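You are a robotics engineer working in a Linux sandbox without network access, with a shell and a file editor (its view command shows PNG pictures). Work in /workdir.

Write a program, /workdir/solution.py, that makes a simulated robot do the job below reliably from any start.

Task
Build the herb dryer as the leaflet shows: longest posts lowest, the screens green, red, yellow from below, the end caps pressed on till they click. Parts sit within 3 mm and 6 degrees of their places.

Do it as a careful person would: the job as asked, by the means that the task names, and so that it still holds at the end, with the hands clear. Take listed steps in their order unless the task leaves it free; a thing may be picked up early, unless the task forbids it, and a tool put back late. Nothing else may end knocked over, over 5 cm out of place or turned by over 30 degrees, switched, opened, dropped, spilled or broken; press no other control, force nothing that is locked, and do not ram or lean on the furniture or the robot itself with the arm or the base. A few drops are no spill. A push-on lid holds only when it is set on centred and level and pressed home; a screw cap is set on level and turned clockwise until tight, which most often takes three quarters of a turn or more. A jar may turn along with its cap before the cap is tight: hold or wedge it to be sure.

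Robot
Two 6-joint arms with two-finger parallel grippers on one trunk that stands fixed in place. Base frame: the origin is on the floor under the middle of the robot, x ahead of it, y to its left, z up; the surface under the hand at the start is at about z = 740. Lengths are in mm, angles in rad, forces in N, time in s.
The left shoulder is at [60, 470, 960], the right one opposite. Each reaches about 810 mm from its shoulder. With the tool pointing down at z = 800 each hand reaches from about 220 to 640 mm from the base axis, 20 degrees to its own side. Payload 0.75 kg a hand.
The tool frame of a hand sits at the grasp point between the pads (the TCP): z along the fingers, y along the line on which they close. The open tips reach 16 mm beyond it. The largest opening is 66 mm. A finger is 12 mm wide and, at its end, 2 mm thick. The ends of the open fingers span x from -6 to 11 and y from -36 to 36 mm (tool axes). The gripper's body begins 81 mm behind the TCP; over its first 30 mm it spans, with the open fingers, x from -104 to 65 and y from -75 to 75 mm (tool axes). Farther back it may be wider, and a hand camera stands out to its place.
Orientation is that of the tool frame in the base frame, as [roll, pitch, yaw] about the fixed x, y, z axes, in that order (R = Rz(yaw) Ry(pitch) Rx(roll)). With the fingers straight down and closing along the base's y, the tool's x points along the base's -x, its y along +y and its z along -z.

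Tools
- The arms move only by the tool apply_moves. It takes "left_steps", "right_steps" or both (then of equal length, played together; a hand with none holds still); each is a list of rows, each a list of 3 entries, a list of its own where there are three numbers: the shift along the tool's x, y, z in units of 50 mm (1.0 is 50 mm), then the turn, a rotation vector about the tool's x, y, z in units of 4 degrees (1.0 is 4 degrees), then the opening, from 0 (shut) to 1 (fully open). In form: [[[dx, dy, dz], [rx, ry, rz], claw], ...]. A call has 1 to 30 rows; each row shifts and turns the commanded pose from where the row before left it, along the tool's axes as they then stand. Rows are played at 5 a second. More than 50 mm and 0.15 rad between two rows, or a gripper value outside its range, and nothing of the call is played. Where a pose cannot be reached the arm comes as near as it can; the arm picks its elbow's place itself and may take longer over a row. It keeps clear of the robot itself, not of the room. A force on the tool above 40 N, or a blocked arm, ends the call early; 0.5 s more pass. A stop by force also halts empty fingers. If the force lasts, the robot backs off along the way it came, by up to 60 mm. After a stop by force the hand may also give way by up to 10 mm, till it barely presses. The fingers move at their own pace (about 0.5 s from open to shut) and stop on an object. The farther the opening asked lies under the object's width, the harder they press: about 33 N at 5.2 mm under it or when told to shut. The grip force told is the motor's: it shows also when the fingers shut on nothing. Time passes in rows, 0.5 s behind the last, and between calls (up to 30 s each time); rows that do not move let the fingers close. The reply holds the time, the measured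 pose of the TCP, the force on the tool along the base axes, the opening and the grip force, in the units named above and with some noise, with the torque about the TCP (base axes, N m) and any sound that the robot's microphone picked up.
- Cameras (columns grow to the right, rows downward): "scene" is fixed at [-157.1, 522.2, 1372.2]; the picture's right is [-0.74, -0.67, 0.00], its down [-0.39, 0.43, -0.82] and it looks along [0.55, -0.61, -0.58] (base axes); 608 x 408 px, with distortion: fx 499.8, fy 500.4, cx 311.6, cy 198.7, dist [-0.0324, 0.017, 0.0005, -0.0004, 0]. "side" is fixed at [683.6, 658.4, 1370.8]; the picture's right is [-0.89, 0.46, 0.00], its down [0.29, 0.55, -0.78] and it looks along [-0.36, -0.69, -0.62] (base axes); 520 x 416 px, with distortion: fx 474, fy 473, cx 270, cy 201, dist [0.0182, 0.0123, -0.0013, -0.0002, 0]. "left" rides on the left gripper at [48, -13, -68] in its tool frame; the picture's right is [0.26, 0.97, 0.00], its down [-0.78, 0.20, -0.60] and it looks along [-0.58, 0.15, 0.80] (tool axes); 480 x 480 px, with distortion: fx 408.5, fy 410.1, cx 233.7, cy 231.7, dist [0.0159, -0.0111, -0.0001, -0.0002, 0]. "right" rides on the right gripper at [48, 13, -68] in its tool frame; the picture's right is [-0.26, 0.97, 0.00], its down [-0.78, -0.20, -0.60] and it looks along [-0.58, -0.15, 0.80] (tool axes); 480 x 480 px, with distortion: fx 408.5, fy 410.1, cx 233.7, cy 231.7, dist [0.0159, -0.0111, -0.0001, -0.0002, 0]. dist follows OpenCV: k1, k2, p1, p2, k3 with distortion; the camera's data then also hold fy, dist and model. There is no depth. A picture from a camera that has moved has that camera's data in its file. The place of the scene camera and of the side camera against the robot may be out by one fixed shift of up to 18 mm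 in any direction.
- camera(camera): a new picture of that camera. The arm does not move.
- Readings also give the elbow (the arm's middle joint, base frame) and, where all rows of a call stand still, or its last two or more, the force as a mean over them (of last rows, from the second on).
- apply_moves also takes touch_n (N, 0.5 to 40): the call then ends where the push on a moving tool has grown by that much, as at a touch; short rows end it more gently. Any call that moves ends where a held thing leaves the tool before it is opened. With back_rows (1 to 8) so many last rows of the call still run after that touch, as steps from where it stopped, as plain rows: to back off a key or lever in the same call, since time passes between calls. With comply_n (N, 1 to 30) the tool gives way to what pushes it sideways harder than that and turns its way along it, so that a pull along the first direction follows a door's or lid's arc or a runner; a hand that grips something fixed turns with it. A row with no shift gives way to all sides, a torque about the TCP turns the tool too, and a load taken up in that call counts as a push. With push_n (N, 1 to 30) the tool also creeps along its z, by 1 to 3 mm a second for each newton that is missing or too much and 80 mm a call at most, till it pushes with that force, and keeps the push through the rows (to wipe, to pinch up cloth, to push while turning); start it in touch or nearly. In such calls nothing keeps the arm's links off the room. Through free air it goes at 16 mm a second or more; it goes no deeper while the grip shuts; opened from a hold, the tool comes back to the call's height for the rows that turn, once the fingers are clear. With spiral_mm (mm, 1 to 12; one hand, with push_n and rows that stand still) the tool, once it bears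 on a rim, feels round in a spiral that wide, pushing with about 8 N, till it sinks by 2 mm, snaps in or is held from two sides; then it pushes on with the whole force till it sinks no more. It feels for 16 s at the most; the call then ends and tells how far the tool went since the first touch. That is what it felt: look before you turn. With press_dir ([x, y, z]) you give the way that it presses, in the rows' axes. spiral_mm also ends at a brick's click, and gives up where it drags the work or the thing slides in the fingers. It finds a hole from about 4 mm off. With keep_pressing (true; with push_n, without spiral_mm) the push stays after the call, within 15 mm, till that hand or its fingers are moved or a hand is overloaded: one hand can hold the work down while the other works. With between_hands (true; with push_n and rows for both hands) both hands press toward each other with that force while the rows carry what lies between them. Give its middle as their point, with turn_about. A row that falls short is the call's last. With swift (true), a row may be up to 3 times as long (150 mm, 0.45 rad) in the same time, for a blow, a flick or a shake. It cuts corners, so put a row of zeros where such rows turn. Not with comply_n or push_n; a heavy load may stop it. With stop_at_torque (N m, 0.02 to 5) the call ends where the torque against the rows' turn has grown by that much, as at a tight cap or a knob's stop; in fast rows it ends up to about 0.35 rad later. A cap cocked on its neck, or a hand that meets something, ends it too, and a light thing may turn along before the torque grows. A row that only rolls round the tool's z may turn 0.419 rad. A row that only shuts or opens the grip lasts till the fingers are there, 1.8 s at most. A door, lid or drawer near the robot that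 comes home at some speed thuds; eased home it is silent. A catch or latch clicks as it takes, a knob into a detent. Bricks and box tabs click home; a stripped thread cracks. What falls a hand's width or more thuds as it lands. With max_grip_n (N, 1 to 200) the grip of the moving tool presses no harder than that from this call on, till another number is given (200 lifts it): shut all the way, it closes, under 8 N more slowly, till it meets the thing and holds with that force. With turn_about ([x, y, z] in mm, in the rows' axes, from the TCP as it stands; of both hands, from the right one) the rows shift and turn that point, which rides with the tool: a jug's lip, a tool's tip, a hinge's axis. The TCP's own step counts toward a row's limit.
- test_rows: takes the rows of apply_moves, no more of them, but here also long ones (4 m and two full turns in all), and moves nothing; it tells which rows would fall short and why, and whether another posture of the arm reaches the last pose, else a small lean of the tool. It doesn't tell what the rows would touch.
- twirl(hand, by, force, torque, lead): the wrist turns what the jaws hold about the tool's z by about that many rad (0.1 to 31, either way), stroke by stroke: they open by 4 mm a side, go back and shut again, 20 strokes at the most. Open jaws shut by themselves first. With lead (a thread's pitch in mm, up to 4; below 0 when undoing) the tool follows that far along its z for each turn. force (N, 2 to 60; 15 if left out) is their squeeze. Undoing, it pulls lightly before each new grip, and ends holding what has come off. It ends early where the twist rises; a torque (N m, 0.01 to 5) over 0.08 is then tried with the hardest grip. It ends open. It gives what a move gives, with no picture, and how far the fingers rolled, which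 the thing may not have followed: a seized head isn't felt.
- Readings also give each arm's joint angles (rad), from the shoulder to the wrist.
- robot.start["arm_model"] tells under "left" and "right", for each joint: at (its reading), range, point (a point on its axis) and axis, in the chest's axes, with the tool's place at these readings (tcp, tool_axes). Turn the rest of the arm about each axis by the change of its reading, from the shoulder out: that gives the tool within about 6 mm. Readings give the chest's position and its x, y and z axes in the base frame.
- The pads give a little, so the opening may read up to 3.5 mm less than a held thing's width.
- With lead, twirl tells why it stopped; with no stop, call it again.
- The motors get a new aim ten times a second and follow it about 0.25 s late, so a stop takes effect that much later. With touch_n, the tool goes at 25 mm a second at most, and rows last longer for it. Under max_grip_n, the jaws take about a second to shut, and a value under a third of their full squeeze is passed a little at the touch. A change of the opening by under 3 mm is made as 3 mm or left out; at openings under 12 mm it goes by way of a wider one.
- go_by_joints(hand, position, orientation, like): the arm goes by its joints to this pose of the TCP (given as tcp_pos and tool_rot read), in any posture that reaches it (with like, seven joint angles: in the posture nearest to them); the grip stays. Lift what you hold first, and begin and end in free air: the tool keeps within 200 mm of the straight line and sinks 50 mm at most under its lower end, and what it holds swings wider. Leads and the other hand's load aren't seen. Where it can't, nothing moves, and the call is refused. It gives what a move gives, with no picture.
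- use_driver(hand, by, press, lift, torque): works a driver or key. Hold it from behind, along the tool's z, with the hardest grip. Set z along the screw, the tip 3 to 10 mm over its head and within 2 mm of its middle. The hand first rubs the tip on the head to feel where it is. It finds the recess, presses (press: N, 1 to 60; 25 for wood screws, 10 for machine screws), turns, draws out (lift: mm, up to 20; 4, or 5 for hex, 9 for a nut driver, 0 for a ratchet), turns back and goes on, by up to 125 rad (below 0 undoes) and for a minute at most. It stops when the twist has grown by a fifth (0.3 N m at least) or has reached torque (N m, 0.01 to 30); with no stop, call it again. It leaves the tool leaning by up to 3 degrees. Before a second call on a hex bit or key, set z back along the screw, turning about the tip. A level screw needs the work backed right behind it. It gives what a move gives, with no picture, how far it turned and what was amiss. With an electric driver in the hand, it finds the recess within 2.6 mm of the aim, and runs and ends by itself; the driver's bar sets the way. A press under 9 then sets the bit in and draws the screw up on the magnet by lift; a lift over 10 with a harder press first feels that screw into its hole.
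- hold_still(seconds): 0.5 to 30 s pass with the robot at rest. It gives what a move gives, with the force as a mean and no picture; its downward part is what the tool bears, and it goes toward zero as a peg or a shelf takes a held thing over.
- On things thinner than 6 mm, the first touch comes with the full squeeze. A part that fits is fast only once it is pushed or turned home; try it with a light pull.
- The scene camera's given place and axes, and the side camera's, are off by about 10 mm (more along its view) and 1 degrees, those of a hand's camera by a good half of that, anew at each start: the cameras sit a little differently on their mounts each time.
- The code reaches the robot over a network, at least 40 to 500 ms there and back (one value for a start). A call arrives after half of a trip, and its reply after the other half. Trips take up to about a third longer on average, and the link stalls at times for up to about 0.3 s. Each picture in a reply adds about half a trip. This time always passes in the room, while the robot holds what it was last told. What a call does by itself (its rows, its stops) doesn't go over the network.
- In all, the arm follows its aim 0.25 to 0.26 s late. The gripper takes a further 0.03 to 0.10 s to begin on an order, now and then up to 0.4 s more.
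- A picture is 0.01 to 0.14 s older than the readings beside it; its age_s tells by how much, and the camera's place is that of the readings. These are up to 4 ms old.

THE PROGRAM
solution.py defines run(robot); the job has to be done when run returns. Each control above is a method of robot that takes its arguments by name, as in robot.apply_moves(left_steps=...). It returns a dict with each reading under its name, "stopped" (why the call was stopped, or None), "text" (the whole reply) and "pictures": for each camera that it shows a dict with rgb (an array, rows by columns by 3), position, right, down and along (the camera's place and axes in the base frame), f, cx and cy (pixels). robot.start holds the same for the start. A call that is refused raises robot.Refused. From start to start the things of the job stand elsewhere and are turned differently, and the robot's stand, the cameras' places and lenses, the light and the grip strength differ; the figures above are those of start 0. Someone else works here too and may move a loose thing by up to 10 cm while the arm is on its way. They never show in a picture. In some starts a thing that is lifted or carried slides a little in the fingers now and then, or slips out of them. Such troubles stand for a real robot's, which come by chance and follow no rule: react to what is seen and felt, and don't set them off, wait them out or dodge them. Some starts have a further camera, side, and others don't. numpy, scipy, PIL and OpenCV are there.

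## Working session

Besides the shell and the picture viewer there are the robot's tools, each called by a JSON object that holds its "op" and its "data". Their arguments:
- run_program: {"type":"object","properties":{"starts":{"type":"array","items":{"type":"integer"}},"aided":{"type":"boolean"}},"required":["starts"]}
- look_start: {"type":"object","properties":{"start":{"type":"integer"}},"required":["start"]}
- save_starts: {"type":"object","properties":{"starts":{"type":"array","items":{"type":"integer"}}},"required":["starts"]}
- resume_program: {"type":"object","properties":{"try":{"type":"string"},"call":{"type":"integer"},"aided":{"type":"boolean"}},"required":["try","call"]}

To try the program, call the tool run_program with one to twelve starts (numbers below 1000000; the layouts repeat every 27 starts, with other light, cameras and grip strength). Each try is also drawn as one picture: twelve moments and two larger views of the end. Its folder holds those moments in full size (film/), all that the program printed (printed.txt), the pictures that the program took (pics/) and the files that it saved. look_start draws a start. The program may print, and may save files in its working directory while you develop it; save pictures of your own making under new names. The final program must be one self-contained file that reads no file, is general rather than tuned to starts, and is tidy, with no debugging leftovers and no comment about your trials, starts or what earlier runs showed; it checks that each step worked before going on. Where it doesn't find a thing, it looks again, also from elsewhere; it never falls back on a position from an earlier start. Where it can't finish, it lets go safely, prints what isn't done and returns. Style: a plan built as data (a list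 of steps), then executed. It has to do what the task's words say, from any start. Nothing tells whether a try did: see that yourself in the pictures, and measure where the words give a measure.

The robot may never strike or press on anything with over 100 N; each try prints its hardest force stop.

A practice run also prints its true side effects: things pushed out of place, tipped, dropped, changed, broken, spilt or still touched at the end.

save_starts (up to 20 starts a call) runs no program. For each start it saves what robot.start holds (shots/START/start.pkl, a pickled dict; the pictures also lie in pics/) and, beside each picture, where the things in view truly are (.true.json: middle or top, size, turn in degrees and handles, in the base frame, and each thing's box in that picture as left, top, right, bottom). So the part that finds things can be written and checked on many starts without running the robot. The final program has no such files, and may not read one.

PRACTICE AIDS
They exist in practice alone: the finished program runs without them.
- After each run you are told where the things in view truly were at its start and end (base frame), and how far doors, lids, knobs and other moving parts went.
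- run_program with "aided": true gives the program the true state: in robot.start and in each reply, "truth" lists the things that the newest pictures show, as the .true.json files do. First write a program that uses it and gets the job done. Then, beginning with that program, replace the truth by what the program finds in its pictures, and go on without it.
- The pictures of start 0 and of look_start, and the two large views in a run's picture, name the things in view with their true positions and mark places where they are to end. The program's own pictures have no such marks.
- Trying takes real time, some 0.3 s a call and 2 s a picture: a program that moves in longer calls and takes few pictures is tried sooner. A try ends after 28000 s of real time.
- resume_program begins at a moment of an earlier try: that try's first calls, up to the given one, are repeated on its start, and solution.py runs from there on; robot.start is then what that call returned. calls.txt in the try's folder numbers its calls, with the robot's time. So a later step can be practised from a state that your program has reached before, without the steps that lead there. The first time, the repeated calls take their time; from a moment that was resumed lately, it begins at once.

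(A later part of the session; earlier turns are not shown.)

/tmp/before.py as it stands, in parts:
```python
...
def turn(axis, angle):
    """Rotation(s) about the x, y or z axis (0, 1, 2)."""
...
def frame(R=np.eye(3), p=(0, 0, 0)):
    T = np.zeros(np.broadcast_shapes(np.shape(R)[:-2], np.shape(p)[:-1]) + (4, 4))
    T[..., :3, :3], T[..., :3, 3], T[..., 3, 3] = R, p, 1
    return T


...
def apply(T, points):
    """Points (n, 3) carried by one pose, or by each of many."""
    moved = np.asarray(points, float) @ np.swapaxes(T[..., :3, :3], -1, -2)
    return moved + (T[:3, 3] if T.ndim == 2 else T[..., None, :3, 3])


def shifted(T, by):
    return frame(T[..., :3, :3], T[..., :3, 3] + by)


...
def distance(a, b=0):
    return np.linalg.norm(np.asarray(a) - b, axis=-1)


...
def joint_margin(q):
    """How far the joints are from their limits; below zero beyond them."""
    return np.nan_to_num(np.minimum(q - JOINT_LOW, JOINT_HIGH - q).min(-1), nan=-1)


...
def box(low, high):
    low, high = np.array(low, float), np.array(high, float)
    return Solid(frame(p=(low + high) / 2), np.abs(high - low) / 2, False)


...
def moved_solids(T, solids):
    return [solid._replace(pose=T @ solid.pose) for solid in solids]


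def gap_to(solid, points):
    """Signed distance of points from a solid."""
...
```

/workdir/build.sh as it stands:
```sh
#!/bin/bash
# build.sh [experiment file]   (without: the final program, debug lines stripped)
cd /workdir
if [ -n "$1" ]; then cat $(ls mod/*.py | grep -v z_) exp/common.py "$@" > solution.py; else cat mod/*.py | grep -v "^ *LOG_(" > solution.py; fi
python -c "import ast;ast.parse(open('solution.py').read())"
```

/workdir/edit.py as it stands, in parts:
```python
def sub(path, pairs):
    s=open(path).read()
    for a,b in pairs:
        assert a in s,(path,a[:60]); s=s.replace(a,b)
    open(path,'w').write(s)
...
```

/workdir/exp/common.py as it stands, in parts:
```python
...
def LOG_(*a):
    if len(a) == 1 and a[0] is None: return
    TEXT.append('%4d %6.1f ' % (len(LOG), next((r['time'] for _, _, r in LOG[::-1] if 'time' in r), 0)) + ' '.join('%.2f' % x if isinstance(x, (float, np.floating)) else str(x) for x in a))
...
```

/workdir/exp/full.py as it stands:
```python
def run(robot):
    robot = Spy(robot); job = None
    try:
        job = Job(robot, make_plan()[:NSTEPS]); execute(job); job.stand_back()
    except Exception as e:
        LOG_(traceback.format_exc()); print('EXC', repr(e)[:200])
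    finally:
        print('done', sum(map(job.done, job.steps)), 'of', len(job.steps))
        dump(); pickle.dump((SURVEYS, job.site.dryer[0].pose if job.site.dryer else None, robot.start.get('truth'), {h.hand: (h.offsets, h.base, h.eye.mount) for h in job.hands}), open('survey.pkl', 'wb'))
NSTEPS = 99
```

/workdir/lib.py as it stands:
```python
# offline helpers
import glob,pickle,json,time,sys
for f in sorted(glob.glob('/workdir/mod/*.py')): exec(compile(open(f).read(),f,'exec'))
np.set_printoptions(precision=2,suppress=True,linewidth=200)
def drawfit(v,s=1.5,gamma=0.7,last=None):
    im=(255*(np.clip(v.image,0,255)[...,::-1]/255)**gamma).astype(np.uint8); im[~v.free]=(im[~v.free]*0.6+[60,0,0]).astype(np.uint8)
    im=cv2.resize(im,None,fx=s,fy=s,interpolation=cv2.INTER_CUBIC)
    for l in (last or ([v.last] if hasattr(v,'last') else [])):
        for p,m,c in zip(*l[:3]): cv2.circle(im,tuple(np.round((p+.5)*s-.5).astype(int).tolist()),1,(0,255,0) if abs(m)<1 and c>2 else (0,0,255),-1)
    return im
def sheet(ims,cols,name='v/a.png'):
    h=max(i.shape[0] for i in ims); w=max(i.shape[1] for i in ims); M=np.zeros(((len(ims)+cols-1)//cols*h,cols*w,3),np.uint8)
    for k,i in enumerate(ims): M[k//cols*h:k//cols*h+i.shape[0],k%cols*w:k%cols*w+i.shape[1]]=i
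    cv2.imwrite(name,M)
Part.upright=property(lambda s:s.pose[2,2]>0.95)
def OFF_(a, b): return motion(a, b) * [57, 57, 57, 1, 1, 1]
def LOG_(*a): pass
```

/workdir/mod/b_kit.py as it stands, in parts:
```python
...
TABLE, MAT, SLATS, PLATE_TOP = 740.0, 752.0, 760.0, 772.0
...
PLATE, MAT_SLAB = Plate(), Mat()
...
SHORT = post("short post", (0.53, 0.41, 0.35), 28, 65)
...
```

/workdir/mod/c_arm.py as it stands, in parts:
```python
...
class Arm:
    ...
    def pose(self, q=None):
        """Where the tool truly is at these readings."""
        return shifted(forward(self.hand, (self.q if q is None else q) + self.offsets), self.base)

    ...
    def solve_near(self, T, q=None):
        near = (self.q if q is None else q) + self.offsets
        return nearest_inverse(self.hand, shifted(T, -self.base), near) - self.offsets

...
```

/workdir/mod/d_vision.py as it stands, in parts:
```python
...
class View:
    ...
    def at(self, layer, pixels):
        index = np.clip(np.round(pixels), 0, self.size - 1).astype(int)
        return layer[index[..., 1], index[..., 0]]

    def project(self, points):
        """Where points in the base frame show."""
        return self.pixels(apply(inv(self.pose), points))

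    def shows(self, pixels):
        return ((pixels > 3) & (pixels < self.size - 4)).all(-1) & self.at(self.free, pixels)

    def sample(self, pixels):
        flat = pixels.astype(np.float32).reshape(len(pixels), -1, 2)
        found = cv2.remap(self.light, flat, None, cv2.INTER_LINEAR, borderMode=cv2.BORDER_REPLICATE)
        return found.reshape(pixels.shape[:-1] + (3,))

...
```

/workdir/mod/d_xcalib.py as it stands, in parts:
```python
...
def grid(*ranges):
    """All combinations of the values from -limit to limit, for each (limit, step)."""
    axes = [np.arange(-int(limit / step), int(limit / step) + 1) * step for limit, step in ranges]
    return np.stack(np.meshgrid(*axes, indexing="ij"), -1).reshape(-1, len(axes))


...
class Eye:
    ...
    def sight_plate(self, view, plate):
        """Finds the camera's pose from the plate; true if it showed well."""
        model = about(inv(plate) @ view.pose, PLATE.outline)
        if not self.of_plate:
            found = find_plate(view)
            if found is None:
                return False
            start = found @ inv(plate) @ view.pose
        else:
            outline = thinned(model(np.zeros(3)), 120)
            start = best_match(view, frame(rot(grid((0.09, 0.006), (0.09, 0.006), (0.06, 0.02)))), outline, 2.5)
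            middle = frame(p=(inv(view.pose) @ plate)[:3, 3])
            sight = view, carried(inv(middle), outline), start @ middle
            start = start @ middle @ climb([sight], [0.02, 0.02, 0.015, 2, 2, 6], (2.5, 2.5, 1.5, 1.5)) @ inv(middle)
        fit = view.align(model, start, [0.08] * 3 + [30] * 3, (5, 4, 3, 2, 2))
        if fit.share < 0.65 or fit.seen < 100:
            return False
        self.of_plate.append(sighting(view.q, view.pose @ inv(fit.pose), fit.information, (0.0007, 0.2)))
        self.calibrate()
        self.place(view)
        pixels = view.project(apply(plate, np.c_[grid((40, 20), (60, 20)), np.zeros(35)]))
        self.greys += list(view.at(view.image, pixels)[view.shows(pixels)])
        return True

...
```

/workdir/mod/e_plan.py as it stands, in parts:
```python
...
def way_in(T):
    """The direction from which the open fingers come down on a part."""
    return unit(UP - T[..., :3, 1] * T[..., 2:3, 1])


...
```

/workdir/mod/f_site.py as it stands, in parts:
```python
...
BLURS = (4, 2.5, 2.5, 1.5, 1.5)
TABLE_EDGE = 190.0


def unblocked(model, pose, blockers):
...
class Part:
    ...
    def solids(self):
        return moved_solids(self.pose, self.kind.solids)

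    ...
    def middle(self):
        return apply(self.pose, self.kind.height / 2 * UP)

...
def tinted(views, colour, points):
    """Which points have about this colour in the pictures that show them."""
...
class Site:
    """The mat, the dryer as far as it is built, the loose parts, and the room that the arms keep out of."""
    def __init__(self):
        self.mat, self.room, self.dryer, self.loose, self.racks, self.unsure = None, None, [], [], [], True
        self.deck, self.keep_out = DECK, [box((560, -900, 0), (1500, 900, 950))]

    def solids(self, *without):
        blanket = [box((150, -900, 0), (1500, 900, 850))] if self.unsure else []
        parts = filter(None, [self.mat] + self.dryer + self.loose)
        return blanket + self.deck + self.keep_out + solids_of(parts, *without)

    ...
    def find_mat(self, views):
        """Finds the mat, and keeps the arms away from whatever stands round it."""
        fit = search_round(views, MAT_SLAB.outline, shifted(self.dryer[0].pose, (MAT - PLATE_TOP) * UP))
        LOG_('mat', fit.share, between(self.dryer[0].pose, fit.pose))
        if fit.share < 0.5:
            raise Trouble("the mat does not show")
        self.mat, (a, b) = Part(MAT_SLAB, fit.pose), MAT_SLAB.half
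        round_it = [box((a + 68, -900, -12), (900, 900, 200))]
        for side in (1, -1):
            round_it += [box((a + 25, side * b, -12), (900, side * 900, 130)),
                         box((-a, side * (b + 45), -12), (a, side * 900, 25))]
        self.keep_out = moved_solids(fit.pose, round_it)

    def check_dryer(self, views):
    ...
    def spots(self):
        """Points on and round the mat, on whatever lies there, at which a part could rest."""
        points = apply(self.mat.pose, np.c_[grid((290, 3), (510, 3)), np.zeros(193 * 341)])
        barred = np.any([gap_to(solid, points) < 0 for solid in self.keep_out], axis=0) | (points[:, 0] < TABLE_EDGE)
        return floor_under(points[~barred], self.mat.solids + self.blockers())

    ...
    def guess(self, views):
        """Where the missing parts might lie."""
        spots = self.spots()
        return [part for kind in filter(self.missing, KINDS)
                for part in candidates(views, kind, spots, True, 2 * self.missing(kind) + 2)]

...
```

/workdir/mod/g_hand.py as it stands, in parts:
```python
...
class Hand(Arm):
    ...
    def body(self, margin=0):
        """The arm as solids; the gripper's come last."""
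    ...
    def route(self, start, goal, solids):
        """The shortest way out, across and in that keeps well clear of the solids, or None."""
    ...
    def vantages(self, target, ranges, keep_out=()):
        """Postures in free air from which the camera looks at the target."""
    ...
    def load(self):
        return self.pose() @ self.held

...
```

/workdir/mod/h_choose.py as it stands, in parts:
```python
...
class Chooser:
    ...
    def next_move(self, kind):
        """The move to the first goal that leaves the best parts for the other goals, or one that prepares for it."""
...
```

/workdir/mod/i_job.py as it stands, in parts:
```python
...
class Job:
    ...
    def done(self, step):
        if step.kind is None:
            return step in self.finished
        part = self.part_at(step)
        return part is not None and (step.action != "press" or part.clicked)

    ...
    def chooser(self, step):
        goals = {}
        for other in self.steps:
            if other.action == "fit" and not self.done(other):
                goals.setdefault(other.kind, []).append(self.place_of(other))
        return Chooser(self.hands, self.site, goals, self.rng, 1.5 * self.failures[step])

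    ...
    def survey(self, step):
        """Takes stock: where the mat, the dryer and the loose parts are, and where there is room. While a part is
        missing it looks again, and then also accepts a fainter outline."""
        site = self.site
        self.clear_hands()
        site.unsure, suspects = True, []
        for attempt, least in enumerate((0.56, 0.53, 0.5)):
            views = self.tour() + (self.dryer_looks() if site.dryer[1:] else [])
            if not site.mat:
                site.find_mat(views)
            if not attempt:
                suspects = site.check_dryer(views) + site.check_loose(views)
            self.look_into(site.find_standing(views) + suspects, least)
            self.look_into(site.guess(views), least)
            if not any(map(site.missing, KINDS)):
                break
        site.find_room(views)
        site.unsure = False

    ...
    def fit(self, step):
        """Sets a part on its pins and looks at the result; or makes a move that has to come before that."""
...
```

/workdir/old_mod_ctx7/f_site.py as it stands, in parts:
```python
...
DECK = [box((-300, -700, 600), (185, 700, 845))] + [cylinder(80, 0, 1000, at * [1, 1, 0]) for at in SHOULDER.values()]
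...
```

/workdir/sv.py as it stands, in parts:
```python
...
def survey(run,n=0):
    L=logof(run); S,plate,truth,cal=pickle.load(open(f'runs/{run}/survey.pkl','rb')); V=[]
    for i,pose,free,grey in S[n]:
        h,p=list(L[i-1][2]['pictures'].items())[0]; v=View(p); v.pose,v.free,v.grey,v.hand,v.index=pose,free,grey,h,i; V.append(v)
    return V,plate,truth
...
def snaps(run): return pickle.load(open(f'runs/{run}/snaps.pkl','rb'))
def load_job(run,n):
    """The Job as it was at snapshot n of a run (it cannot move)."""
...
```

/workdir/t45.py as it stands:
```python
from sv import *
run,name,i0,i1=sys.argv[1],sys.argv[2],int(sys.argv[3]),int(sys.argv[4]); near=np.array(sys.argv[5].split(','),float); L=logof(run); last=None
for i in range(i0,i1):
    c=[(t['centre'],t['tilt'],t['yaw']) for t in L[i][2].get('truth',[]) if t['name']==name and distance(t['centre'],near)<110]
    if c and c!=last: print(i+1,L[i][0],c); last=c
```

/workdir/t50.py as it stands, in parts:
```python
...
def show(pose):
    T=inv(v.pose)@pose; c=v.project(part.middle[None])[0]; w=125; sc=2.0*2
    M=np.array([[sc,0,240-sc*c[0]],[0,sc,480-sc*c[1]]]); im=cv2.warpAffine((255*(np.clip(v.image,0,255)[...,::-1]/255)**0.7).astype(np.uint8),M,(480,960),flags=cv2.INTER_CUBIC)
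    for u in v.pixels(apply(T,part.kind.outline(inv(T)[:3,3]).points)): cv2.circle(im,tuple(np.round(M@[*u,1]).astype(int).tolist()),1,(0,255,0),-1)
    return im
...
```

View /workdir/start0/pics/000_scene.png

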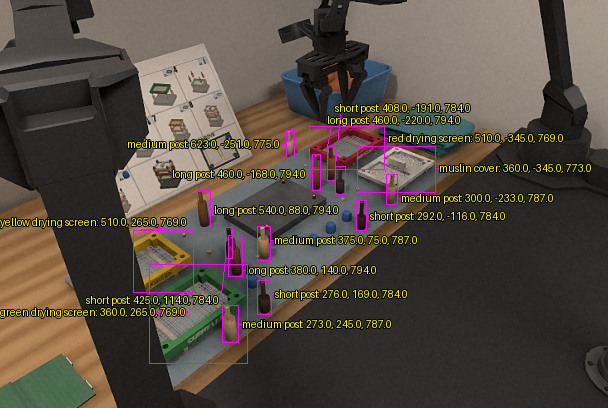

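View /workdir/v/a.png

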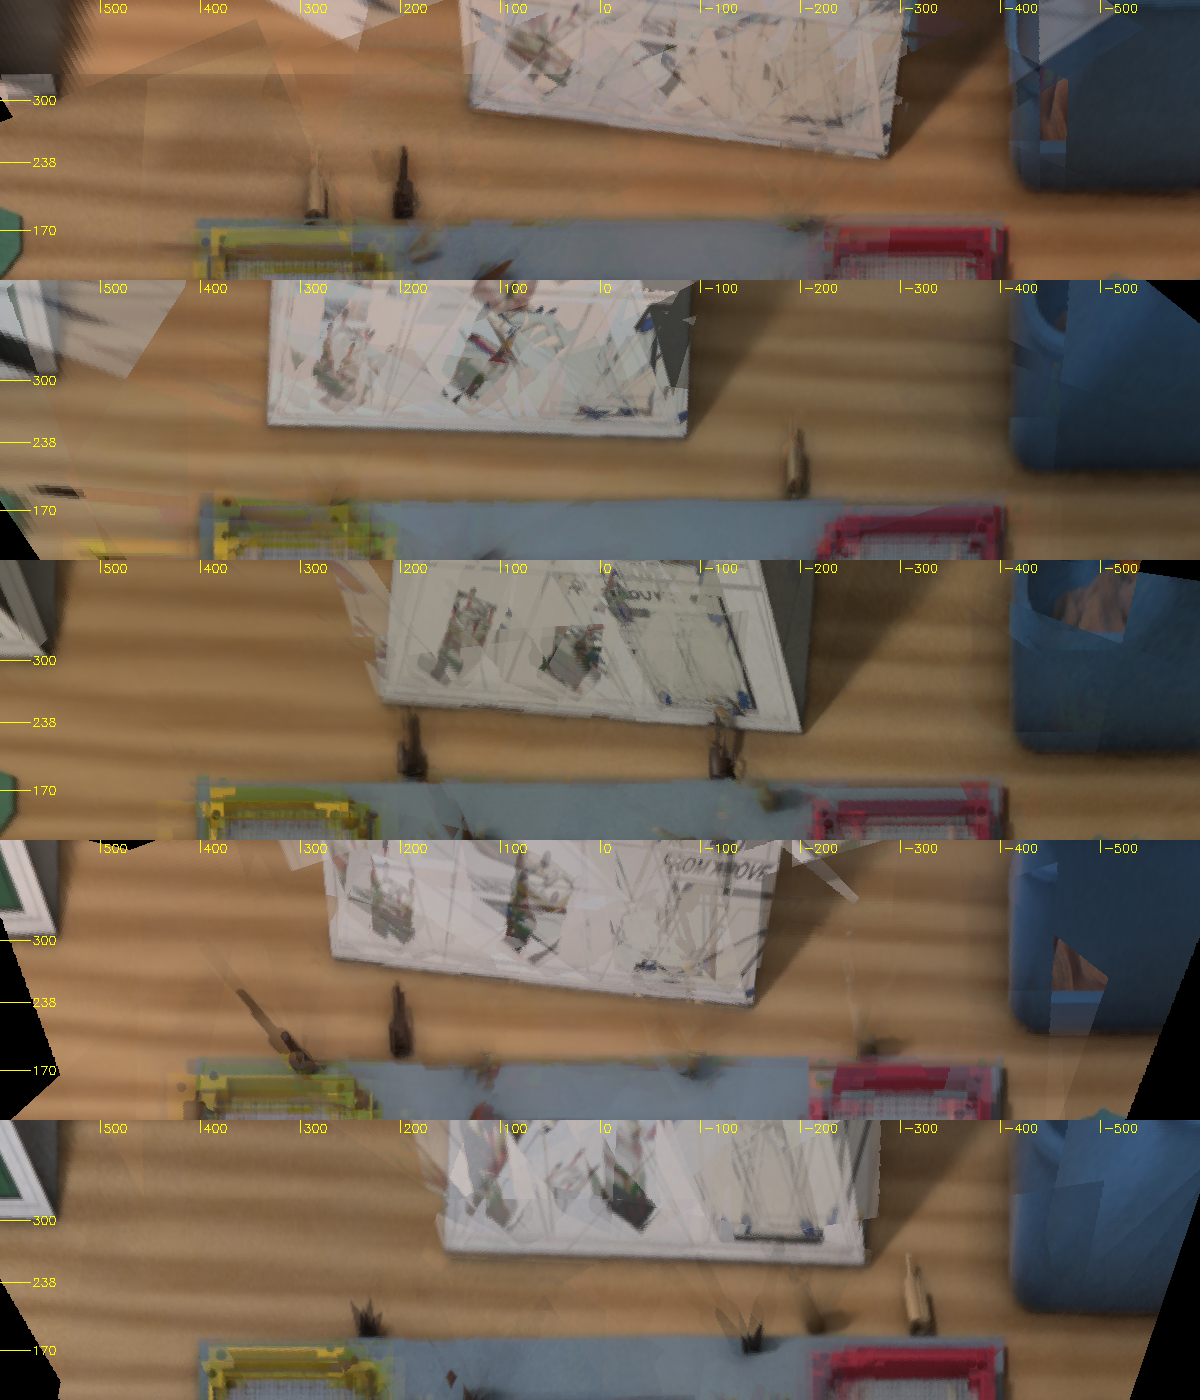

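```bash
cd /workdir; export OMP_NUM_THREADS=1; cp -r mod old_mod_ctx9; cat edit.py; cat > e1.py <<'EOF'
from edit import *
sub('mod/f_site.py', [
('''        """Finds the mat, and keeps the arms away from whatever stands round it."""
''', ''),
('''        self.mat, (a, b) = Part(MAT_SLAB, fit.pose), MAT_SLAB.half
        round_it = [box((a + 68, -900, -12), (900, 900, 200))]
        for side in (1, -1):
            round_it += [box((a + 25, side * b, -12), (900, side * 900, 130)),
                         box((-a, side * (b + 45), -12), (a, side * 900, 25))]
        self.keep_out = moved_solids(fit.pose, round_it)
''', '''        self.mat = Part(MAT_SLAB, fit.pose)
        self.fence([STRIP])

    def find_table(self, views):
        """Widens the strip behind the mat wherever the bare table shows; things as thin as a post don't count."""
        a, b = MAT_SLAB.half
        behind, aside = (grid((100, 4), (b, 4)) + [110, 0]).T
        points = apply(self.mat.pose, np.c_[a + behind, aside, np.full(len(aside), TABLE - MAT)])
        wood = np.median(np.vstack([view.colours(points[behind < 50]) / view.grey for view in views]), axis=0)
        covered = (~tinted(views, wood, points)).astype(np.uint8).reshape(51, 201)
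        covered = cv2.morphologyEx(covered, cv2.MORPH_OPEN, np.ones((8, 8))).ravel() > 0
        depths = [behind[covered & (np.abs(aside - y) < 35)].min(initial=210) - 10 for y in np.arange(20 - b, b, 40)]
        self.depths = np.maximum(self.depths, depths)
        LOG_('table', self.depths)
        self.fence(self.depths)

    def fence(self, depths):
        """Keeps the arms away from whatever stands round the mat; behind it they get lanes of these depths."""
        a, b = MAT_SLAB.half
        lanes = np.linspace(-b, b, len(depths) + 1)
        round_it = [box((a + depth, low, -12), (900, high, 200)) for depth, low, high in zip(depths, lanes, lanes[1:])]
        for side in (1, -1):
            round_it += [box((a + STRIP, side * b, -12), (900, side * 900, 200)),
                         box((a + 25, side * b, -12), (900, side * 900, 130)),
                         box((-a, side * (b + 45), -12), (a, side * 900, 25))]
        self.keep_out = moved_solids(self.mat.pose, round_it)
'''),
('''TABLE_EDGE = 190.0
''', '''TABLE_EDGE = 190.0
STRIP = 68.0    # the table is free this far behind the mat
'''),
('''        self.deck, self.keep_out = DECK, [box((560, -900, 0), (1500, 900, 950))]
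''', '''        self.deck, self.keep_out, self.depths = DECK, [box((560, -900, 0), (1500, 900, 950))], STRIP
'''),
('''        points = apply(self.mat.pose, np.c_[grid((290, 3), (510, 3)), np.zeros(193 * 341)])
''', '''        points = apply(self.mat.pose, np.c_[grid((318, 3), (510, 3)) + [30, 0], np.full(213 * 341, -1)])
'''),
])
sub('mod/i_job.py', [
('''            if not site.mat:
                site.find_mat(views)
''', '''            if site.mat:
                site.find_table(views)
            else:
                site.find_mat(views)
''')])
sub('mod/d_vision.py', [
('''    def sample(self, pixels):
''', '''    def colours(self, points):
        """The colours of those points in the base frame that show."""
        pixels = self.project(points)
        return self.at(self.image, pixels)[self.shows(pixels)]

    def sample(self, pixels):
''')])
sub('mod/d_xcalib.py', [
('''        pixels = view.project(apply(plate, np.c_[grid((40, 20), (60, 20)), np.zeros(35)]))
        self.greys += list(view.at(view.image, pixels)[view.shows(pixels)])
''', '''        self.greys += list(view.colours(apply(plate, np.c_[grid((40, 20), (60, 20)), np.zeros(35)])))
''')])
EOF
python e1.py; grep -n "views\|TROUBLE\|==" runs/024_start65/log.txt | cut -c1-170 | awk '/views [0-9]+ 12|TROUBLE/' | head -40
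```

```text
def sub(path, pairs):
    s=open(path).read()
    for a,b in pairs:
        assert a in s,(path,a[:60]); s=s.replace(a,b)
    open(path,'w').write(s)
def cut(path,a,b,new):
    s=open(path).read(); i=s.index(a); j=s.index(b,i) if b else len(s)
    open(path,'w').write(s[:i]+new+s[j:])
6: 102  200.7 views 0 12
399: 580 1128.1 TROUBLE the short post is not where it was seen
400: 622 1205.8 views 3 12
650: 715 1446.1 views 10 12
845: 798 1653.4 views 16 12
932: 824 1740.3 TROUBLE no short post is to be seen
933: 866 1816.5 views 20 12
1074: 940 1994.7 views 25 12
1223:1012 2179.7 views 30 12
1324:1040 2269.7 TROUBLE no short post is to be seen
1325:1082 2343.1 views 34 12
1502:1166 2557.8 views 40 12
1651:1244 2760.5 views 45 12
1788:1281 2878.8 TROUBLE no short post is to be seen
1789:1323 2957.0 views 50 12
1894:1391 3130.1 views 54 12
1969:1459 3294.0 views 58 12
2164:1501 3426.8 TROUBLE no short post is to be seen
2165:1543 3507.3 views 64 12
2222:1603 3656.0 views 67 12
2323:1672 3837.5 views 71 12
```

```bash
cd /workdir; export OMP_NUM_THREADS=1; cat > e1.py <<'EOF'
from edit import *
sub('mod/f_site.py', [
("np.full(213 * 341, -1)])", "np.zeros(213 * 341)])"),
("barred = np.any([gap_to(solid, points) < 0 for solid in self.keep_out], axis=0) | (points[:, 0] < TABLE_EDGE)",
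 "barred = np.any([gap_to(solid, points) < 0.1 for solid in self.keep_out], axis=0) | (points[:, 0] < TABLE_EDGE)"),
])
EOF
python e1.py; cat > t58.py <<'EOF'
from sv import *
import os
for run in sorted(os.listdir('runs')):
    if run[:3] not in ('019','020','022','024') or not os.path.exists(f'runs/{run}/snaps.pkl'): continue
    S=pickle.load(open(f'runs/{run}/survey.pkl','rb'))[0]
    ns=[n for n,s in enumerate(S) if len(s)>=9][:4]
    print(run)
    for n in ns:
        job=load_job(run,3); t=time.time(); job.site.find_table(survey(run,n)[0]); print('  ',n,job.site.depths.astype(int)[::-1],'%.1f'%(time.time()-t))
EOF
timeout 550 python t58.py
```

```text
019_start60
   0 [200 200 200 200 200  96  92  92  92  92  88  88  88  84  84  84  84 128 200 200] 0.4
019_start71
   0 [200 200  68  68  68  68  68  68  68  68  68  68  68  68  68 200 200 200 200 200] 0.4
019_start75
   0 [200 200 200 200 156  68  68  68  68  68  68  68  68  68  72  76  76 156 200 200] 0.4
   6 [200 200 200 200 200  68  68  68  68  68  68  68  68  68  68  76  76 116 172 168] 0.2
019_start76
   0 [200 200 200 200 200 160  84  84  84  88  92  96 100 100 108 108 112 116 164 200] 0.5
019_start77
   0 [200 200 200 200 152  80  80  80  80  84  88  92  96 100 104 104 108 112 200 200] 0.4
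   1 [200 200 180 160 160  80  80  80  80  84  88  92  92  96 100 104 108 124 200 200] 0.1
019_start78
   0 [200 200 200 200 200 200 176  96  96  92  92  88  88  88  84  80  80  80  80 104] 0.5
   2 [200 200 200 200 200 200 200  96  92  92  88  88  88  84  84  84  80  80  80  96] 0.2
   4 [200 200 200 200 200 200 200  92  92  92  88  88  88  84  84  80  80  80  80  96] 0.2
020_start12
   0 [200  84  84  80  80  76  76  72  72  72  72  72  72 200 200 200 200 200 200 200] 0.5
020_start56
   0 [200 200 200 200 200 200 104  96  92  84  76  68  68  68  68  68  68  68 160 160] 0.6
020_start6
   0 [200 200 200 200 200  96  92  92  88  88  88  88  84  84  84  84  84 128 200 200] 0.5
020_start7
   0 [168 176 200 100  96  96  92  92  88  88  84  84  80  80  88 168 200 200 200 200] 0.5
   1 [200 200 200  96  92  92  88  88  84  84  80  80  80  80  80 168 200 200 200 200] 0.2
020_start70
   0 [200 200 200 200 200 108 104 104 104 100 100 100 100 100 100 100 100 200 200 200] 0.4
020_start80
   0 [200 200 200 120 116 112 108 100  96  96  88  84  80  80  80 164 200 200 200 200] 0.5
   4 [184 184 184 116 116 112 104 100  96  92  88  84  80  80  80 164 168 188 200 200] 0.2
022_start57
   0 [200 200 200 200 200  96  92  88  88  84  80  80  80  76  76  76  76  76 200 200] 0.5
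   8 [200 200 200 200 200  96  92  88  88  84  84  80  80  80  76  76  76  76 200 200] 0.2
022_start59
   0 [176 144  72  72  68  68  68  68  68  68  68  68  68  68 200 200 200 200 200 184] 0.4
022_start63
   0 [200 200 200 200 200  68  68  68  68  68  72  72  80  84  84  88  96 164 200 200] 0.4
022_start67
   0 [200 200 200 200 200  76  76  72  68  68  68  68  68  68  68  68  68 116 164 168] 0.4
022_start68
   0 [200 200 200 112  68  68  68  68  68  68  68  68  68  68  68  68 124 200 200 184] 0.4
   3 [188 188 188 200  68  68  68  68  68  68  68  68  68  68  68  68  72 160 168 200] 0.2
022_start69
   0 [200 200 200 120 120 116 112 112 108 104 104 100  96  96  96 164 200 200 200 200] 0.4
022_start73
   0 [200 200 200 120 120 100  96  92  92  92  88  88  84  84  88 116 200 200 200 200] 0.4
022_start79
   0 [200 200 108 104  96  92  88  84  80  72  72  68  68  68  72 200 200 200 200 200] 0.4
   2 [200 200 200 104  96  92  88  80  76  72  68  68  68  68  68 168 200 200 200 200] 0.2
   4 [200 200 200 104  96  92  84  84  76  72  68  68  68  68  68 168 168 168 200 200] 0.2
   6 [200 200 108 104  96  92  88  84  80  72  72  68  68  68  72 168 200 200 176 168] 0.2
024_start53
   0 [200 200 200 116 112 112 108 104 100  96  92  84  84  84  84 168 200 200 200 200] 0.5
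   3 [152 152 164 116 112 108 104 100  96  92  88  84  80  80  80 168 200 200 200 200] 0.2
   5 [200 200 200 116 112 108 104 100  96  92  88  84  84  84  84 168 200 176 176 172] 0.2
024_start58
   0 [200  80  76  72  68  68  68  68  68  68  68  68  68 200 200 188 188 188 200 200] 0.4
024_start65
   0 [200 200 200 200 200 200 116 108 104 100 100  92  88  84  76  72  72  72 160 160] 0.8
   3 [200 200 200 200 200 200 116 112 104 100  92  92  88  80  76  72  72  72 104 140] 0.2
   10 [200 200 200 200 200 200 116 108 104 100  96  88  84  80  76  72  72  72 160 164] 0.2
   16 [200 200 200 200 200 200 116 112 104 100  96  88  84  80  72  72  68  68 116 156] 0.2
024_start66
   0 [200  84  80  80  76  76  76  72  72  68  68  68  68 200 200 200 200 200 200 200] 0.4
024_start72
   0 [200 200  92  92  88  88  88  92  88  88  88  88  88  88 200 200 200 200 200 200] 0.4
   4 [200 200  92  92  92  88  88  88  88  88  88  88  88  88 200 200 200 200 200 200] 0.2
024_start74
   0 [200 200 200 200  84  84  80  76  72  68  68  68  68  68  68  68 164 200 200 200] 0.4
   3 [188 188 188 200  80  76  76  72  68  68  68  68  68  68  68  68 168 200 200 200] 0.2
024_start79
   0 [200 200 108 104 100  96  88  84  80  76  72  68  68  68  68 200 200 200 200 200] 0.4
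024_start84
   0 [200 200 200 200 200 200  88  88  88  84  84  80  80  76  76  72  72  72 200 200] 0.4
```

```bash
cd /workdir; export OMP_NUM_THREADS=1; cat > t59.py <<'EOF'
from sv import *
run='024_start65'
S=snaps(run)
print([(i,s['why'],s['call']) for i,s in enumerate(S) if 'after' in s['why']])
k=[i for i,s in enumerate(S) if 'no short' in s['why']][0]
for n in (3,10,16,20,25,30,34):
    job=load_job(run,k); V=survey(run,n)[0]; s=job.site; s.find_table(V)
    t=time.time(); G=s.guess(V); print(n,[(g.kind.name,g.middle.round(),g.pose[:3,2].round(1)) for g in G],'%.1f'%(time.time()-t))
    p=np.array([725,128,750.]); print('   shown in',sum(v.shows(v.project(p[None]))[0] for v in V), [int(distance(v.pose[:3,3],p)) for v in V if v.shows(v.project(p[None]))[0]])
EOF
timeout 550 python t59.py; sed -n 395,400p runs/024_start65/log.txt | cut -c1-250; python t45.py 024_start65 "short post" 570 600 725,128,750 | tail -5
```

```text
[(20, "after Trouble('the short post is not where it was seen')", 580), (23, "after Trouble('no short post is to be seen')", 824), (26, "after Trouble('no short post is to be seen')", 1040), (29, "after Trouble('no short post is to be seen')", 1281), (32, "after Trouble('no short post is to be seen')", 1501)]
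3 [('short post', array([714., 140., 750.]), array([1. , 0.2, 0. ])), ('short post', array([714., 126., 750.]), array([ 1. , -0.2,  0. ])), ('short post', array([675., 132., 750.]), array([-1. , -0.2,  0. ])), ('short post', array([ 300., -433.,  779.]), array([-0.1,  1. ,  0. ]))] 26.1
   shown in 4 [505, 425, 469, 797]
10 [('short post', array([714., 140., 750.]), array([1. , 0.2, 0. ])), ('short post', array([714., 126., 750.]), array([ 1. , -0.2,  0. ])), ('short post', array([707., 149., 750.]), array([0.9, 0.4, 0. ])), ('short post', array([678., 132., 750.]), array([-1. , -0.2,  0. ]))] 28.1
   shown in 2 [468, 523]
16 [('short post', array([714., 140., 750.]), array([1. , 0.2, 0. ])), ('short post', array([714., 126., 750.]), array([ 1. , -0.2,  0. ])), ('short post', array([ 485., -166.,  762.]), array([-1. ,  0.2,  0. ])), ('short post', array([675., 132., 750.]), array([-1. , -0.2,  0. ]))] 22.1
   shown in 5 [629, 596, 482, 453, 611]
20 [('short post', array([714., 137., 750.]), array([1. , 0.2, 0. ])), ('short post', array([714., 123., 750.]), array([ 1. , -0.2,  0. ])), ('short post', array([ 326., -397.,  772.]), array([1., 0., 0.])), ('short post', array([678., 133., 750.]), array([-1.,  0.,  0.]))] 26.1
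   shown in 7 [603, 628, 597, 476, 789, 645, 594]
25 [('short post', array([711., 143., 750.]), array([1. , 0.2, 0. ])), ('short post', array([ 323., -454.,  779.]), array([1., 0., 0.])), ('short post', array([ 300., -430.,  779.]), array([-0.1,  1. ,  0. ])), ('short post', array([673., 131., 750.]), array([-0.9, -0.4,  0. ]))] 27.2
   shown in 4 [620, 405, 478, 583]
30 [('short post', array([714., 140., 750.]), array([1. , 0.2, 0. ])), ('short post', array([714., 126., 750.]), array([ 1. , -0.2,  0. ])), ('short post', array([675., 136., 750.]), array([-1.,  0.,  0.])), ('short post', array([ 193., -403.,  750.]), array([-1.,  0.,  0.]))] 20.1
   shown in 3 [523, 452, 593]
34 [('short post', array([714., 140., 750.]), array([1. , 0.2, 0. ])), ('short post', array([714., 126., 750.]), array([ 1. , -0.2,  0. ])), ('short post', array([675., 132., 750.]), array([-1. , -0.2,  0. ])), ('short post', array([708., 153., 750.]), array([0.8, 0.6, 0. ]))] 26.4
   shown in 5 [604, 421, 468, 624, 646]
 571 1102.2 relay 29.58
 571 1102.2 == short post left cost 29.58 [638.3 120.1 749.3] up [ 1. -0. -0.] to [335.2 100.9 761.2] [-1.  0.  0.] tilt 120 [-9.1  0.   7.7] 38.00 [-0.6  1.1  0.7  0.4  0.8  2.3] [-0.8  0.9  1.2 -0.4  1.4 -0.7]
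 577 1124.0 pick 0.48 129.94 [-7.8  1.8 -0.2]
 580 1128.1 pick 0.53 94.68 [ 0.7 -1.3 -0. ]
 580 1128.1 TROUBLE the short post is not where it was seen
 622 1205.8 views 3 12
571 camera [([725.0, 128.0, 750.0], 90, -81.0)]
```

```bash
cd /workdir; export OMP_NUM_THREADS=1; cat > t60.py <<'EOF'
from sv import *
run='024_start65'
S=snaps(run)
job=load_job(run,23); V=survey(run,3)[0]; s=job.site; s.find_table(V); s.unsure=False
step=next(x for x in job.steps if not job.done(x)); print(step)
for x,y,yaw in ((714,140,12),(690,140,12),(690,140,90),(714,200,45),(714,250,0),(740,250,90),(714,200,180)):
    R=turn(2,np.radians(yaw))@turn(1,np.pi/2); p=Part(SHORT,frame(R,np.array([x,y,750.])-R@[0,0,SHORT.height/2]))
    s.loose=[q for q in s.loose if q.kind is not SHORT]+[p]
    t=time.time()
    try:
        m=job.chooser(step).next_move(SHORT); print(x,y,yaw,m.hand.hand,'%.1f'%m.cost,m.pick,m.pose[:3,3],m.pose[:3,2],'%.1f'%(time.time()-t), m.grasp.pose[:3,3])
        h=m.hand; T=h.pose(m.pick); goals=[h.solve_near(shifted(T,k*way_in(T)),m.pick) for k in (45,35)]
        print('    route',[h.route(h.q,g,s.solids()+h.other.body()) is not None for g in goals if joint_margin(g)>0.01])
    except Trouble as e: print(x,y,yaw,e)
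    s.unsure=True; print('    vantages',[len(h.vantages(p.middle,30+np.array([190,230,280,340]))) for h in job.hands]); s.unsure=False
EOF
timeout 550 python t60.py
```

```text
Step(action='fit', kind=<lib.Turned object at 0x7f833c241d10>, at=(np.float64(-46.0), np.float64(-70.0), 134.0))
714 140 12 left 32.8 [-0.58  1.18  0.83  0.86  0.45 -1.37] [335.64 144.17 761.14] [-0.31 -0.95  0.  ] 10.2 [-12.     0.    -2.86]
    route [True, True]
    vantages [50, 0]
690 140 12 left 31.9 [-0.62  1.19  0.73  0.6   0.71  1.85] [335.64 144.17 761.14] [-0.31 -0.95  0.  ] 10.3 [-8.86  0.   -6.  ]
    route [True, True]
    vantages [65, 0]
690 140 90 no hand can bring the short post to its place
    vantages [65, 0]
714 200 45 no hand can bring the short post to its place
    vantages [61, 0]
714 250 0 left 30.7 [-0.45  1.18  0.69  0.42  0.9   2.51] [324.13  58.73 761.2 ] [0.5  0.87 0.  ] 10.4 [-9.08  0.   -3.28]
    route [True, True]
    vantages [67, 0]
740 250 90 no hand can bring the short post to its place
    vantages [55, 0]
714 200 180 left 22.3 [-0.45  1.2   0.79  0.68  0.36 -1.11] [ 404.71 -148.6   906.  ] [0. 0. 1.] 8.1 [-12.     0.    25.86]
    route [True, True]
    vantages [61, 0]
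```

```bash
cd /workdir; ./build.sh exp/full.py
```

```text
(no output)
```

{"op": "run_program", "data": {"starts": [65,85], "aided": true}}

```text
start 65: the program ran to its end; ended at 1799 s after 965 calls; force stops 0; side effects: none; picture: runs/025_start65/film.png
truly, at the start (base frame, mm): long post middle [540.0, 38.0, 794.0], turned -90.0 degrees; long post middle [460.0, -270.0, 794.0], turned -90.0 degrees; long post middle [380.0, 90.0, 794.0], turned -90.0 degrees; long post middle [460.0, -218.0, 794.0], turned -90.0 degrees; green drying screen middle [360.0, 215.0, 769.0], turned -90.0 degrees; medium post middle [596.0, -285.0, 787.0], turned 50.0 degrees; medium post middle [571.0, 100.0, 787.0], turned -105.0 degrees; medium post middle [508.0, -251.0, 787.0], turned -166.0 degrees; medium post middle [641.0, 194.0, 750.0], turned -91.0 degrees; red drying screen middle [510.0, -395.0, 769.0], turned -90.0 degrees; short post middle [289.0, -171.0, 784.0], turned -43.0 degrees; short post middle [294.0, 61.0, 784.0], turned -98.0 degrees; short post middle [305.0, -275.0, 784.0], turned 47.0 degrees; short post middle [648.0, 108.0, 750.0], turned 89.0 degrees; yellow drying screen middle [510.0, 215.0, 769.0], turned -90.0 degrees; muslin cover middle [360.0, -395.0, 773.0], turned -90.0 degrees
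truly, at the end (base frame, mm): long post middle [506.0, -20.0, 814.0], turned -102.0 degrees; long post middle [414.0, -160.0, 814.0], turned -82.0 degrees; long post middle [414.0, -20.0, 814.0], turned -88.0 degrees; long post middle [506.0, -160.0, 814.0], turned -120.0 degrees; green drying screen middle [460.0, -90.0, 837.0], turned -90.0 degrees; medium post middle [506.0, -21.0, 881.0], turned 78.0 degrees; medium post middle [414.0, -21.0, 881.0], turned -125.0 degrees; medium post middle [506.0, -160.0, 881.0], turned -158.0 degrees; medium post middle [415.0, -160.0, 881.0], turned -113.0 degrees; red drying screen middle [461.0, -90.0, 897.0], turned -90.0 degrees; short post middle [506.0, -161.0, 938.0], turned -62.0 degrees; short post middle [507.0, -21.0, 938.0], turned -115.0 degrees; short post middle [415.0, -20.0, 938.0], turned 59.0 degrees; short post middle [414.0, -161.0, 938.0], turned -36.0 degrees; yellow drying screen middle [460.0, -91.0, 943.0], turned -90.0 degrees; muslin cover middle [460.0, -91.0, 965.0], turned -90.0 degrees
fit muslin cover: the right arm was stopped: stopped in row 4 (right hand): the held thing left the tool; the commanded pose is now the measured one
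done 29 of 29

start 85: the program ran to its end; ended at 1414 s after 801 calls; force stops 0; side effects: none; picture: runs/025_start85/film.png
truly, at the start (base frame, mm): long post middle [590.0, 88.0, 794.0], turned -90.0 degrees; long post middle [510.0, -220.0, 794.0], turned -90.0 degrees; long post middle [430.0, 140.0, 794.0], turned -90.0 degrees; long post middle [510.0, -168.0, 794.0], turned -90.0 degrees; green drying screen middle [410.0, 265.0, 769.0], turned -90.0 degrees; medium post middle [446.0, -226.0, 787.0], turned -88.0 degrees; medium post middle [301.0, 104.0, 775.0], turned 28.0 degrees; medium post middle [338.0, -219.0, 787.0], turned -121.0 degrees; medium post middle [396.0, 149.0, 787.0], turned 86.0 degrees; red drying screen middle [560.0, -345.0, 769.0], turned -90.0 degrees; short post middle [640.0, -193.0, 784.0], turned -135.0 degrees; short post middle [547.0, 113.0, 784.0], turned -73.0 degrees; short post middle [330.0, -141.0, 784.0], turned 106.0 degrees; short post middle [496.0, 96.0, 784.0], turned 177.0 degrees; yellow drying screen middle [560.0, 265.0, 769.0], turned -90.0 degrees; muslin cover middle [410.0, -345.0, 773.0], turned -90.0 degrees
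truly, at the end (base frame, mm): long post middle [556.0, 30.0, 814.0], turned -99.0 degrees; long post middle [556.0, -110.0, 814.0], turned -79.0 degrees; long post middle [464.0, 30.0, 814.0], turned -108.0 degrees; long post middle [464.0, -110.0, 814.0], turned -89.0 degrees; green drying screen middle [511.0, -40.0, 837.0], turned -90.0 degrees; medium post middle [557.0, -110.0, 881.0], turned -82.0 degrees; medium post middle [556.0, 30.0, 881.0], turned 173.0 degrees; medium post middle [464.0, -110.0, 881.0], turned -124.0 degrees; medium post middle [464.0, 30.0, 881.0], turned 75.0 degrees; red drying screen middle [511.0, -40.0, 897.0], turned -90.0 degrees; short post middle [557.0, -110.0, 938.0], turned -117.0 degrees; short post middle [556.0, 30.0, 938.0], turned -29.0 degrees; short post middle [465.0, -110.0, 938.0], turned 92.0 degrees; short post middle [464.0, 30.0, 938.0], turned 162.0 degrees; yellow drying screen middle [511.0, -40.0, 943.0], turned -90.0 degrees; muslin cover middle [510.0, -40.0, 965.0], turned -90.0 degrees
done 29 of 29
```

```bash
cd /workdir; grep -n "TROUBLE" -B8 -A12 runs/025_start65/log.txt | grep -v "  - " | cut -c1-220 | head -60; grep -n "table\|  + \|== muslin" runs/025_start65/log.txt | tail -8 | cut -c1-220
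```

```text
474- 657 1278.6 goal 0.87 211.16 [ 1.4 -0.7  0.3] [ 0.5 -0.3  0.2]
475- 657 1278.6   seen [-0.3  0.4  0.  -0.5 -0.5 -0.7]
476- 661 1285.0   end 0.92 317.04 [ 0.2  0.2  0.2  1.  -1.2 -0.5]
477- 661 1285.0 == muslin cover right cost 7.08 [ 350.4 -385.   773.5] up [-0.  0.  1.] to [451.  -78.6 952. ] [0. 0. 1.] tilt 10 [ 2.1  0.  29.8] 30 [ 0.3  0.2  2.4 -0.1  0.4  0.4] [ 0.8  0.7  0.8 -0.1  1.5  0.8]
478- 666 1298.6 pick 0.85 119.57 [-1.1  0.7  0.2]
479- 669 1303.5 at [ 0.2  0.2 -0.4]
480- 672 1307.9 width 10.80 0
481- 673 1310.2 !! apply_moves stopped in row 4 (right hand): the held thing left the tool; the commanded pose is now the measured one []
482: 673 1310.2 TROUBLE the right arm was stopped: stopped in row 4 (right hand): the held thing left the tool; the commanded pose is now the measured one
483- 716 1387.9 views 4 12
484- 729 1415.5 views 5 3
485- 729 1415.5 table [160. 160.  72.  72.  72.  76.  80.  84.  92.  92. 100. 104. 116. 120. 200. 200. 200. 200. 200. 200.]
486- 729 1415.5 dryer 0.84 [ 0.   0.   0.   0.7  0.7 -0. ]
487- 729 1415.5   end 0.94 1570.03 [ 0.2  0.2  0.4  1.5 -0.4  0.2]
488- 729 1415.5 == muslin cover right cost 7.64 [ 353.  -383.   773.3] up [-0.  0.  1.] to [451.  -78.6 952. ] [0. 0. 1.] tilt 20 [ 0.6  0.  30.6] 30 [ 0.3  0.2  2.5 -0.7  0.2  0.9] [ 0.9  0.6  1.1 -0.3  1.3  0.9]
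489- 733 1429.8 pick 0.87 129.15 [-1.3  1.2  0.3]
490- 736 1434.5 at [ 0.3 -0.4  0.7]
491- 739 1438.8 width 10.80 0
492- 746 1452.4 load 0.86 262.01 [ 0.1 -0.5  0.   1.1  1.9  0.2]
493- 746 1452.4 goal 0.94 184.09 [ 0.5  0.7 -0.3] [0.1 0.1 0.2]
494- 749 1456.3 load 0.90 274.05 [-0.   0.1 -0.2 -0.6  0.3  0.5]
46: 102  199.4   + short post
48: 102  199.4   + medium post
52: 102  199.4   + medium post
127: 117  292.5   + medium post
176: 124  308.5   + short post
477: 661 1285.0 == muslin cover right cost 7.08 [ 350.4 -385.   773.5] up [-0.  0.  1.] to [451.  -78.6 952. ] [0. 0. 1.] tilt 10 [ 2.1  0.  29.8] 30 [ 0.3  0.2  2.4 -0.1  0.4  0.4] [ 0.8  0.7  0.8 -0.1  1.5  0.8]
485: 729 1415.5 table [160. 160.  72.  72.  72.  76.  80.  84.  92.  92. 100. 104. 116. 120. 200. 200. 200. 200. 200. 200.]
488: 729 1415.5 == muslin cover right cost 7.64 [ 353.  -383.   773.3] up [-0.  0.  1.] to [451.  -78.6 952. ] [0. 0. 1.] tilt 20 [ 0.6  0.  30.6] 30 [ 0.3  0.2  2.5 -0.7  0.2  0.9] [ 0.9  0.6  1.1 -0.3  1.3  0.9]
```

View /workdir/runs/025_start65/film.png

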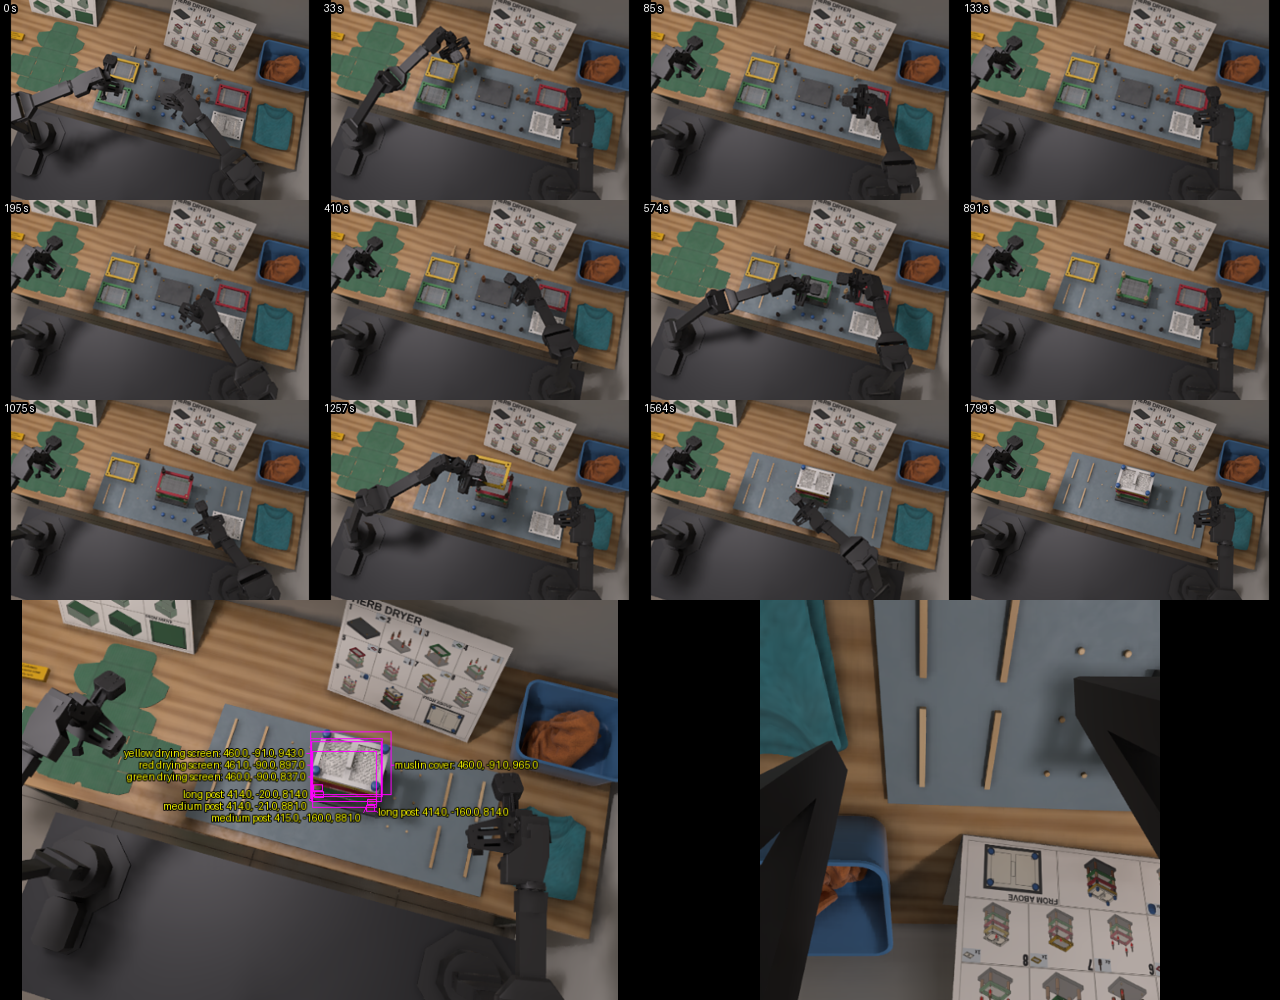

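```bash
cd /workdir; ls exp; grep -l "base64\|snaps" exp/*; sed -n 570,584p runs/024_start65/calls.txt | cut -c1-140; ls runs/024_start65
```

```text
base.py
built_022.py
cal_data.py
common.py
drop.py
e2.py
e3.py
e4.py
e5.py
e6.py
e7.py
e8.py
full.py
rows.py
surv.py
v1.py
exp/built_022.py
exp/common.py
570 1102.2 s hold_still
571 1102.5 s camera
572 1111.1 s apply_moves
573 1114.9 s apply_moves
574 1120.8 s apply_moves
575 1122.5 s apply_moves
576 1124.0 s hold_still
577 1124.2 s camera
578 1126.7 s apply_moves
579 1128.1 s hold_still
580 1128.3 s camera
581 1130.0 s hold_still
582 1131.3 s hold_still
583 1137.1 s apply_moves
584 1139.2 s apply_moves
calls.txt
film
film.png
fits.pkl
log.pkl
log.txt
pics
printed.txt
snaps.pkl
solution.py
survey.pkl
```

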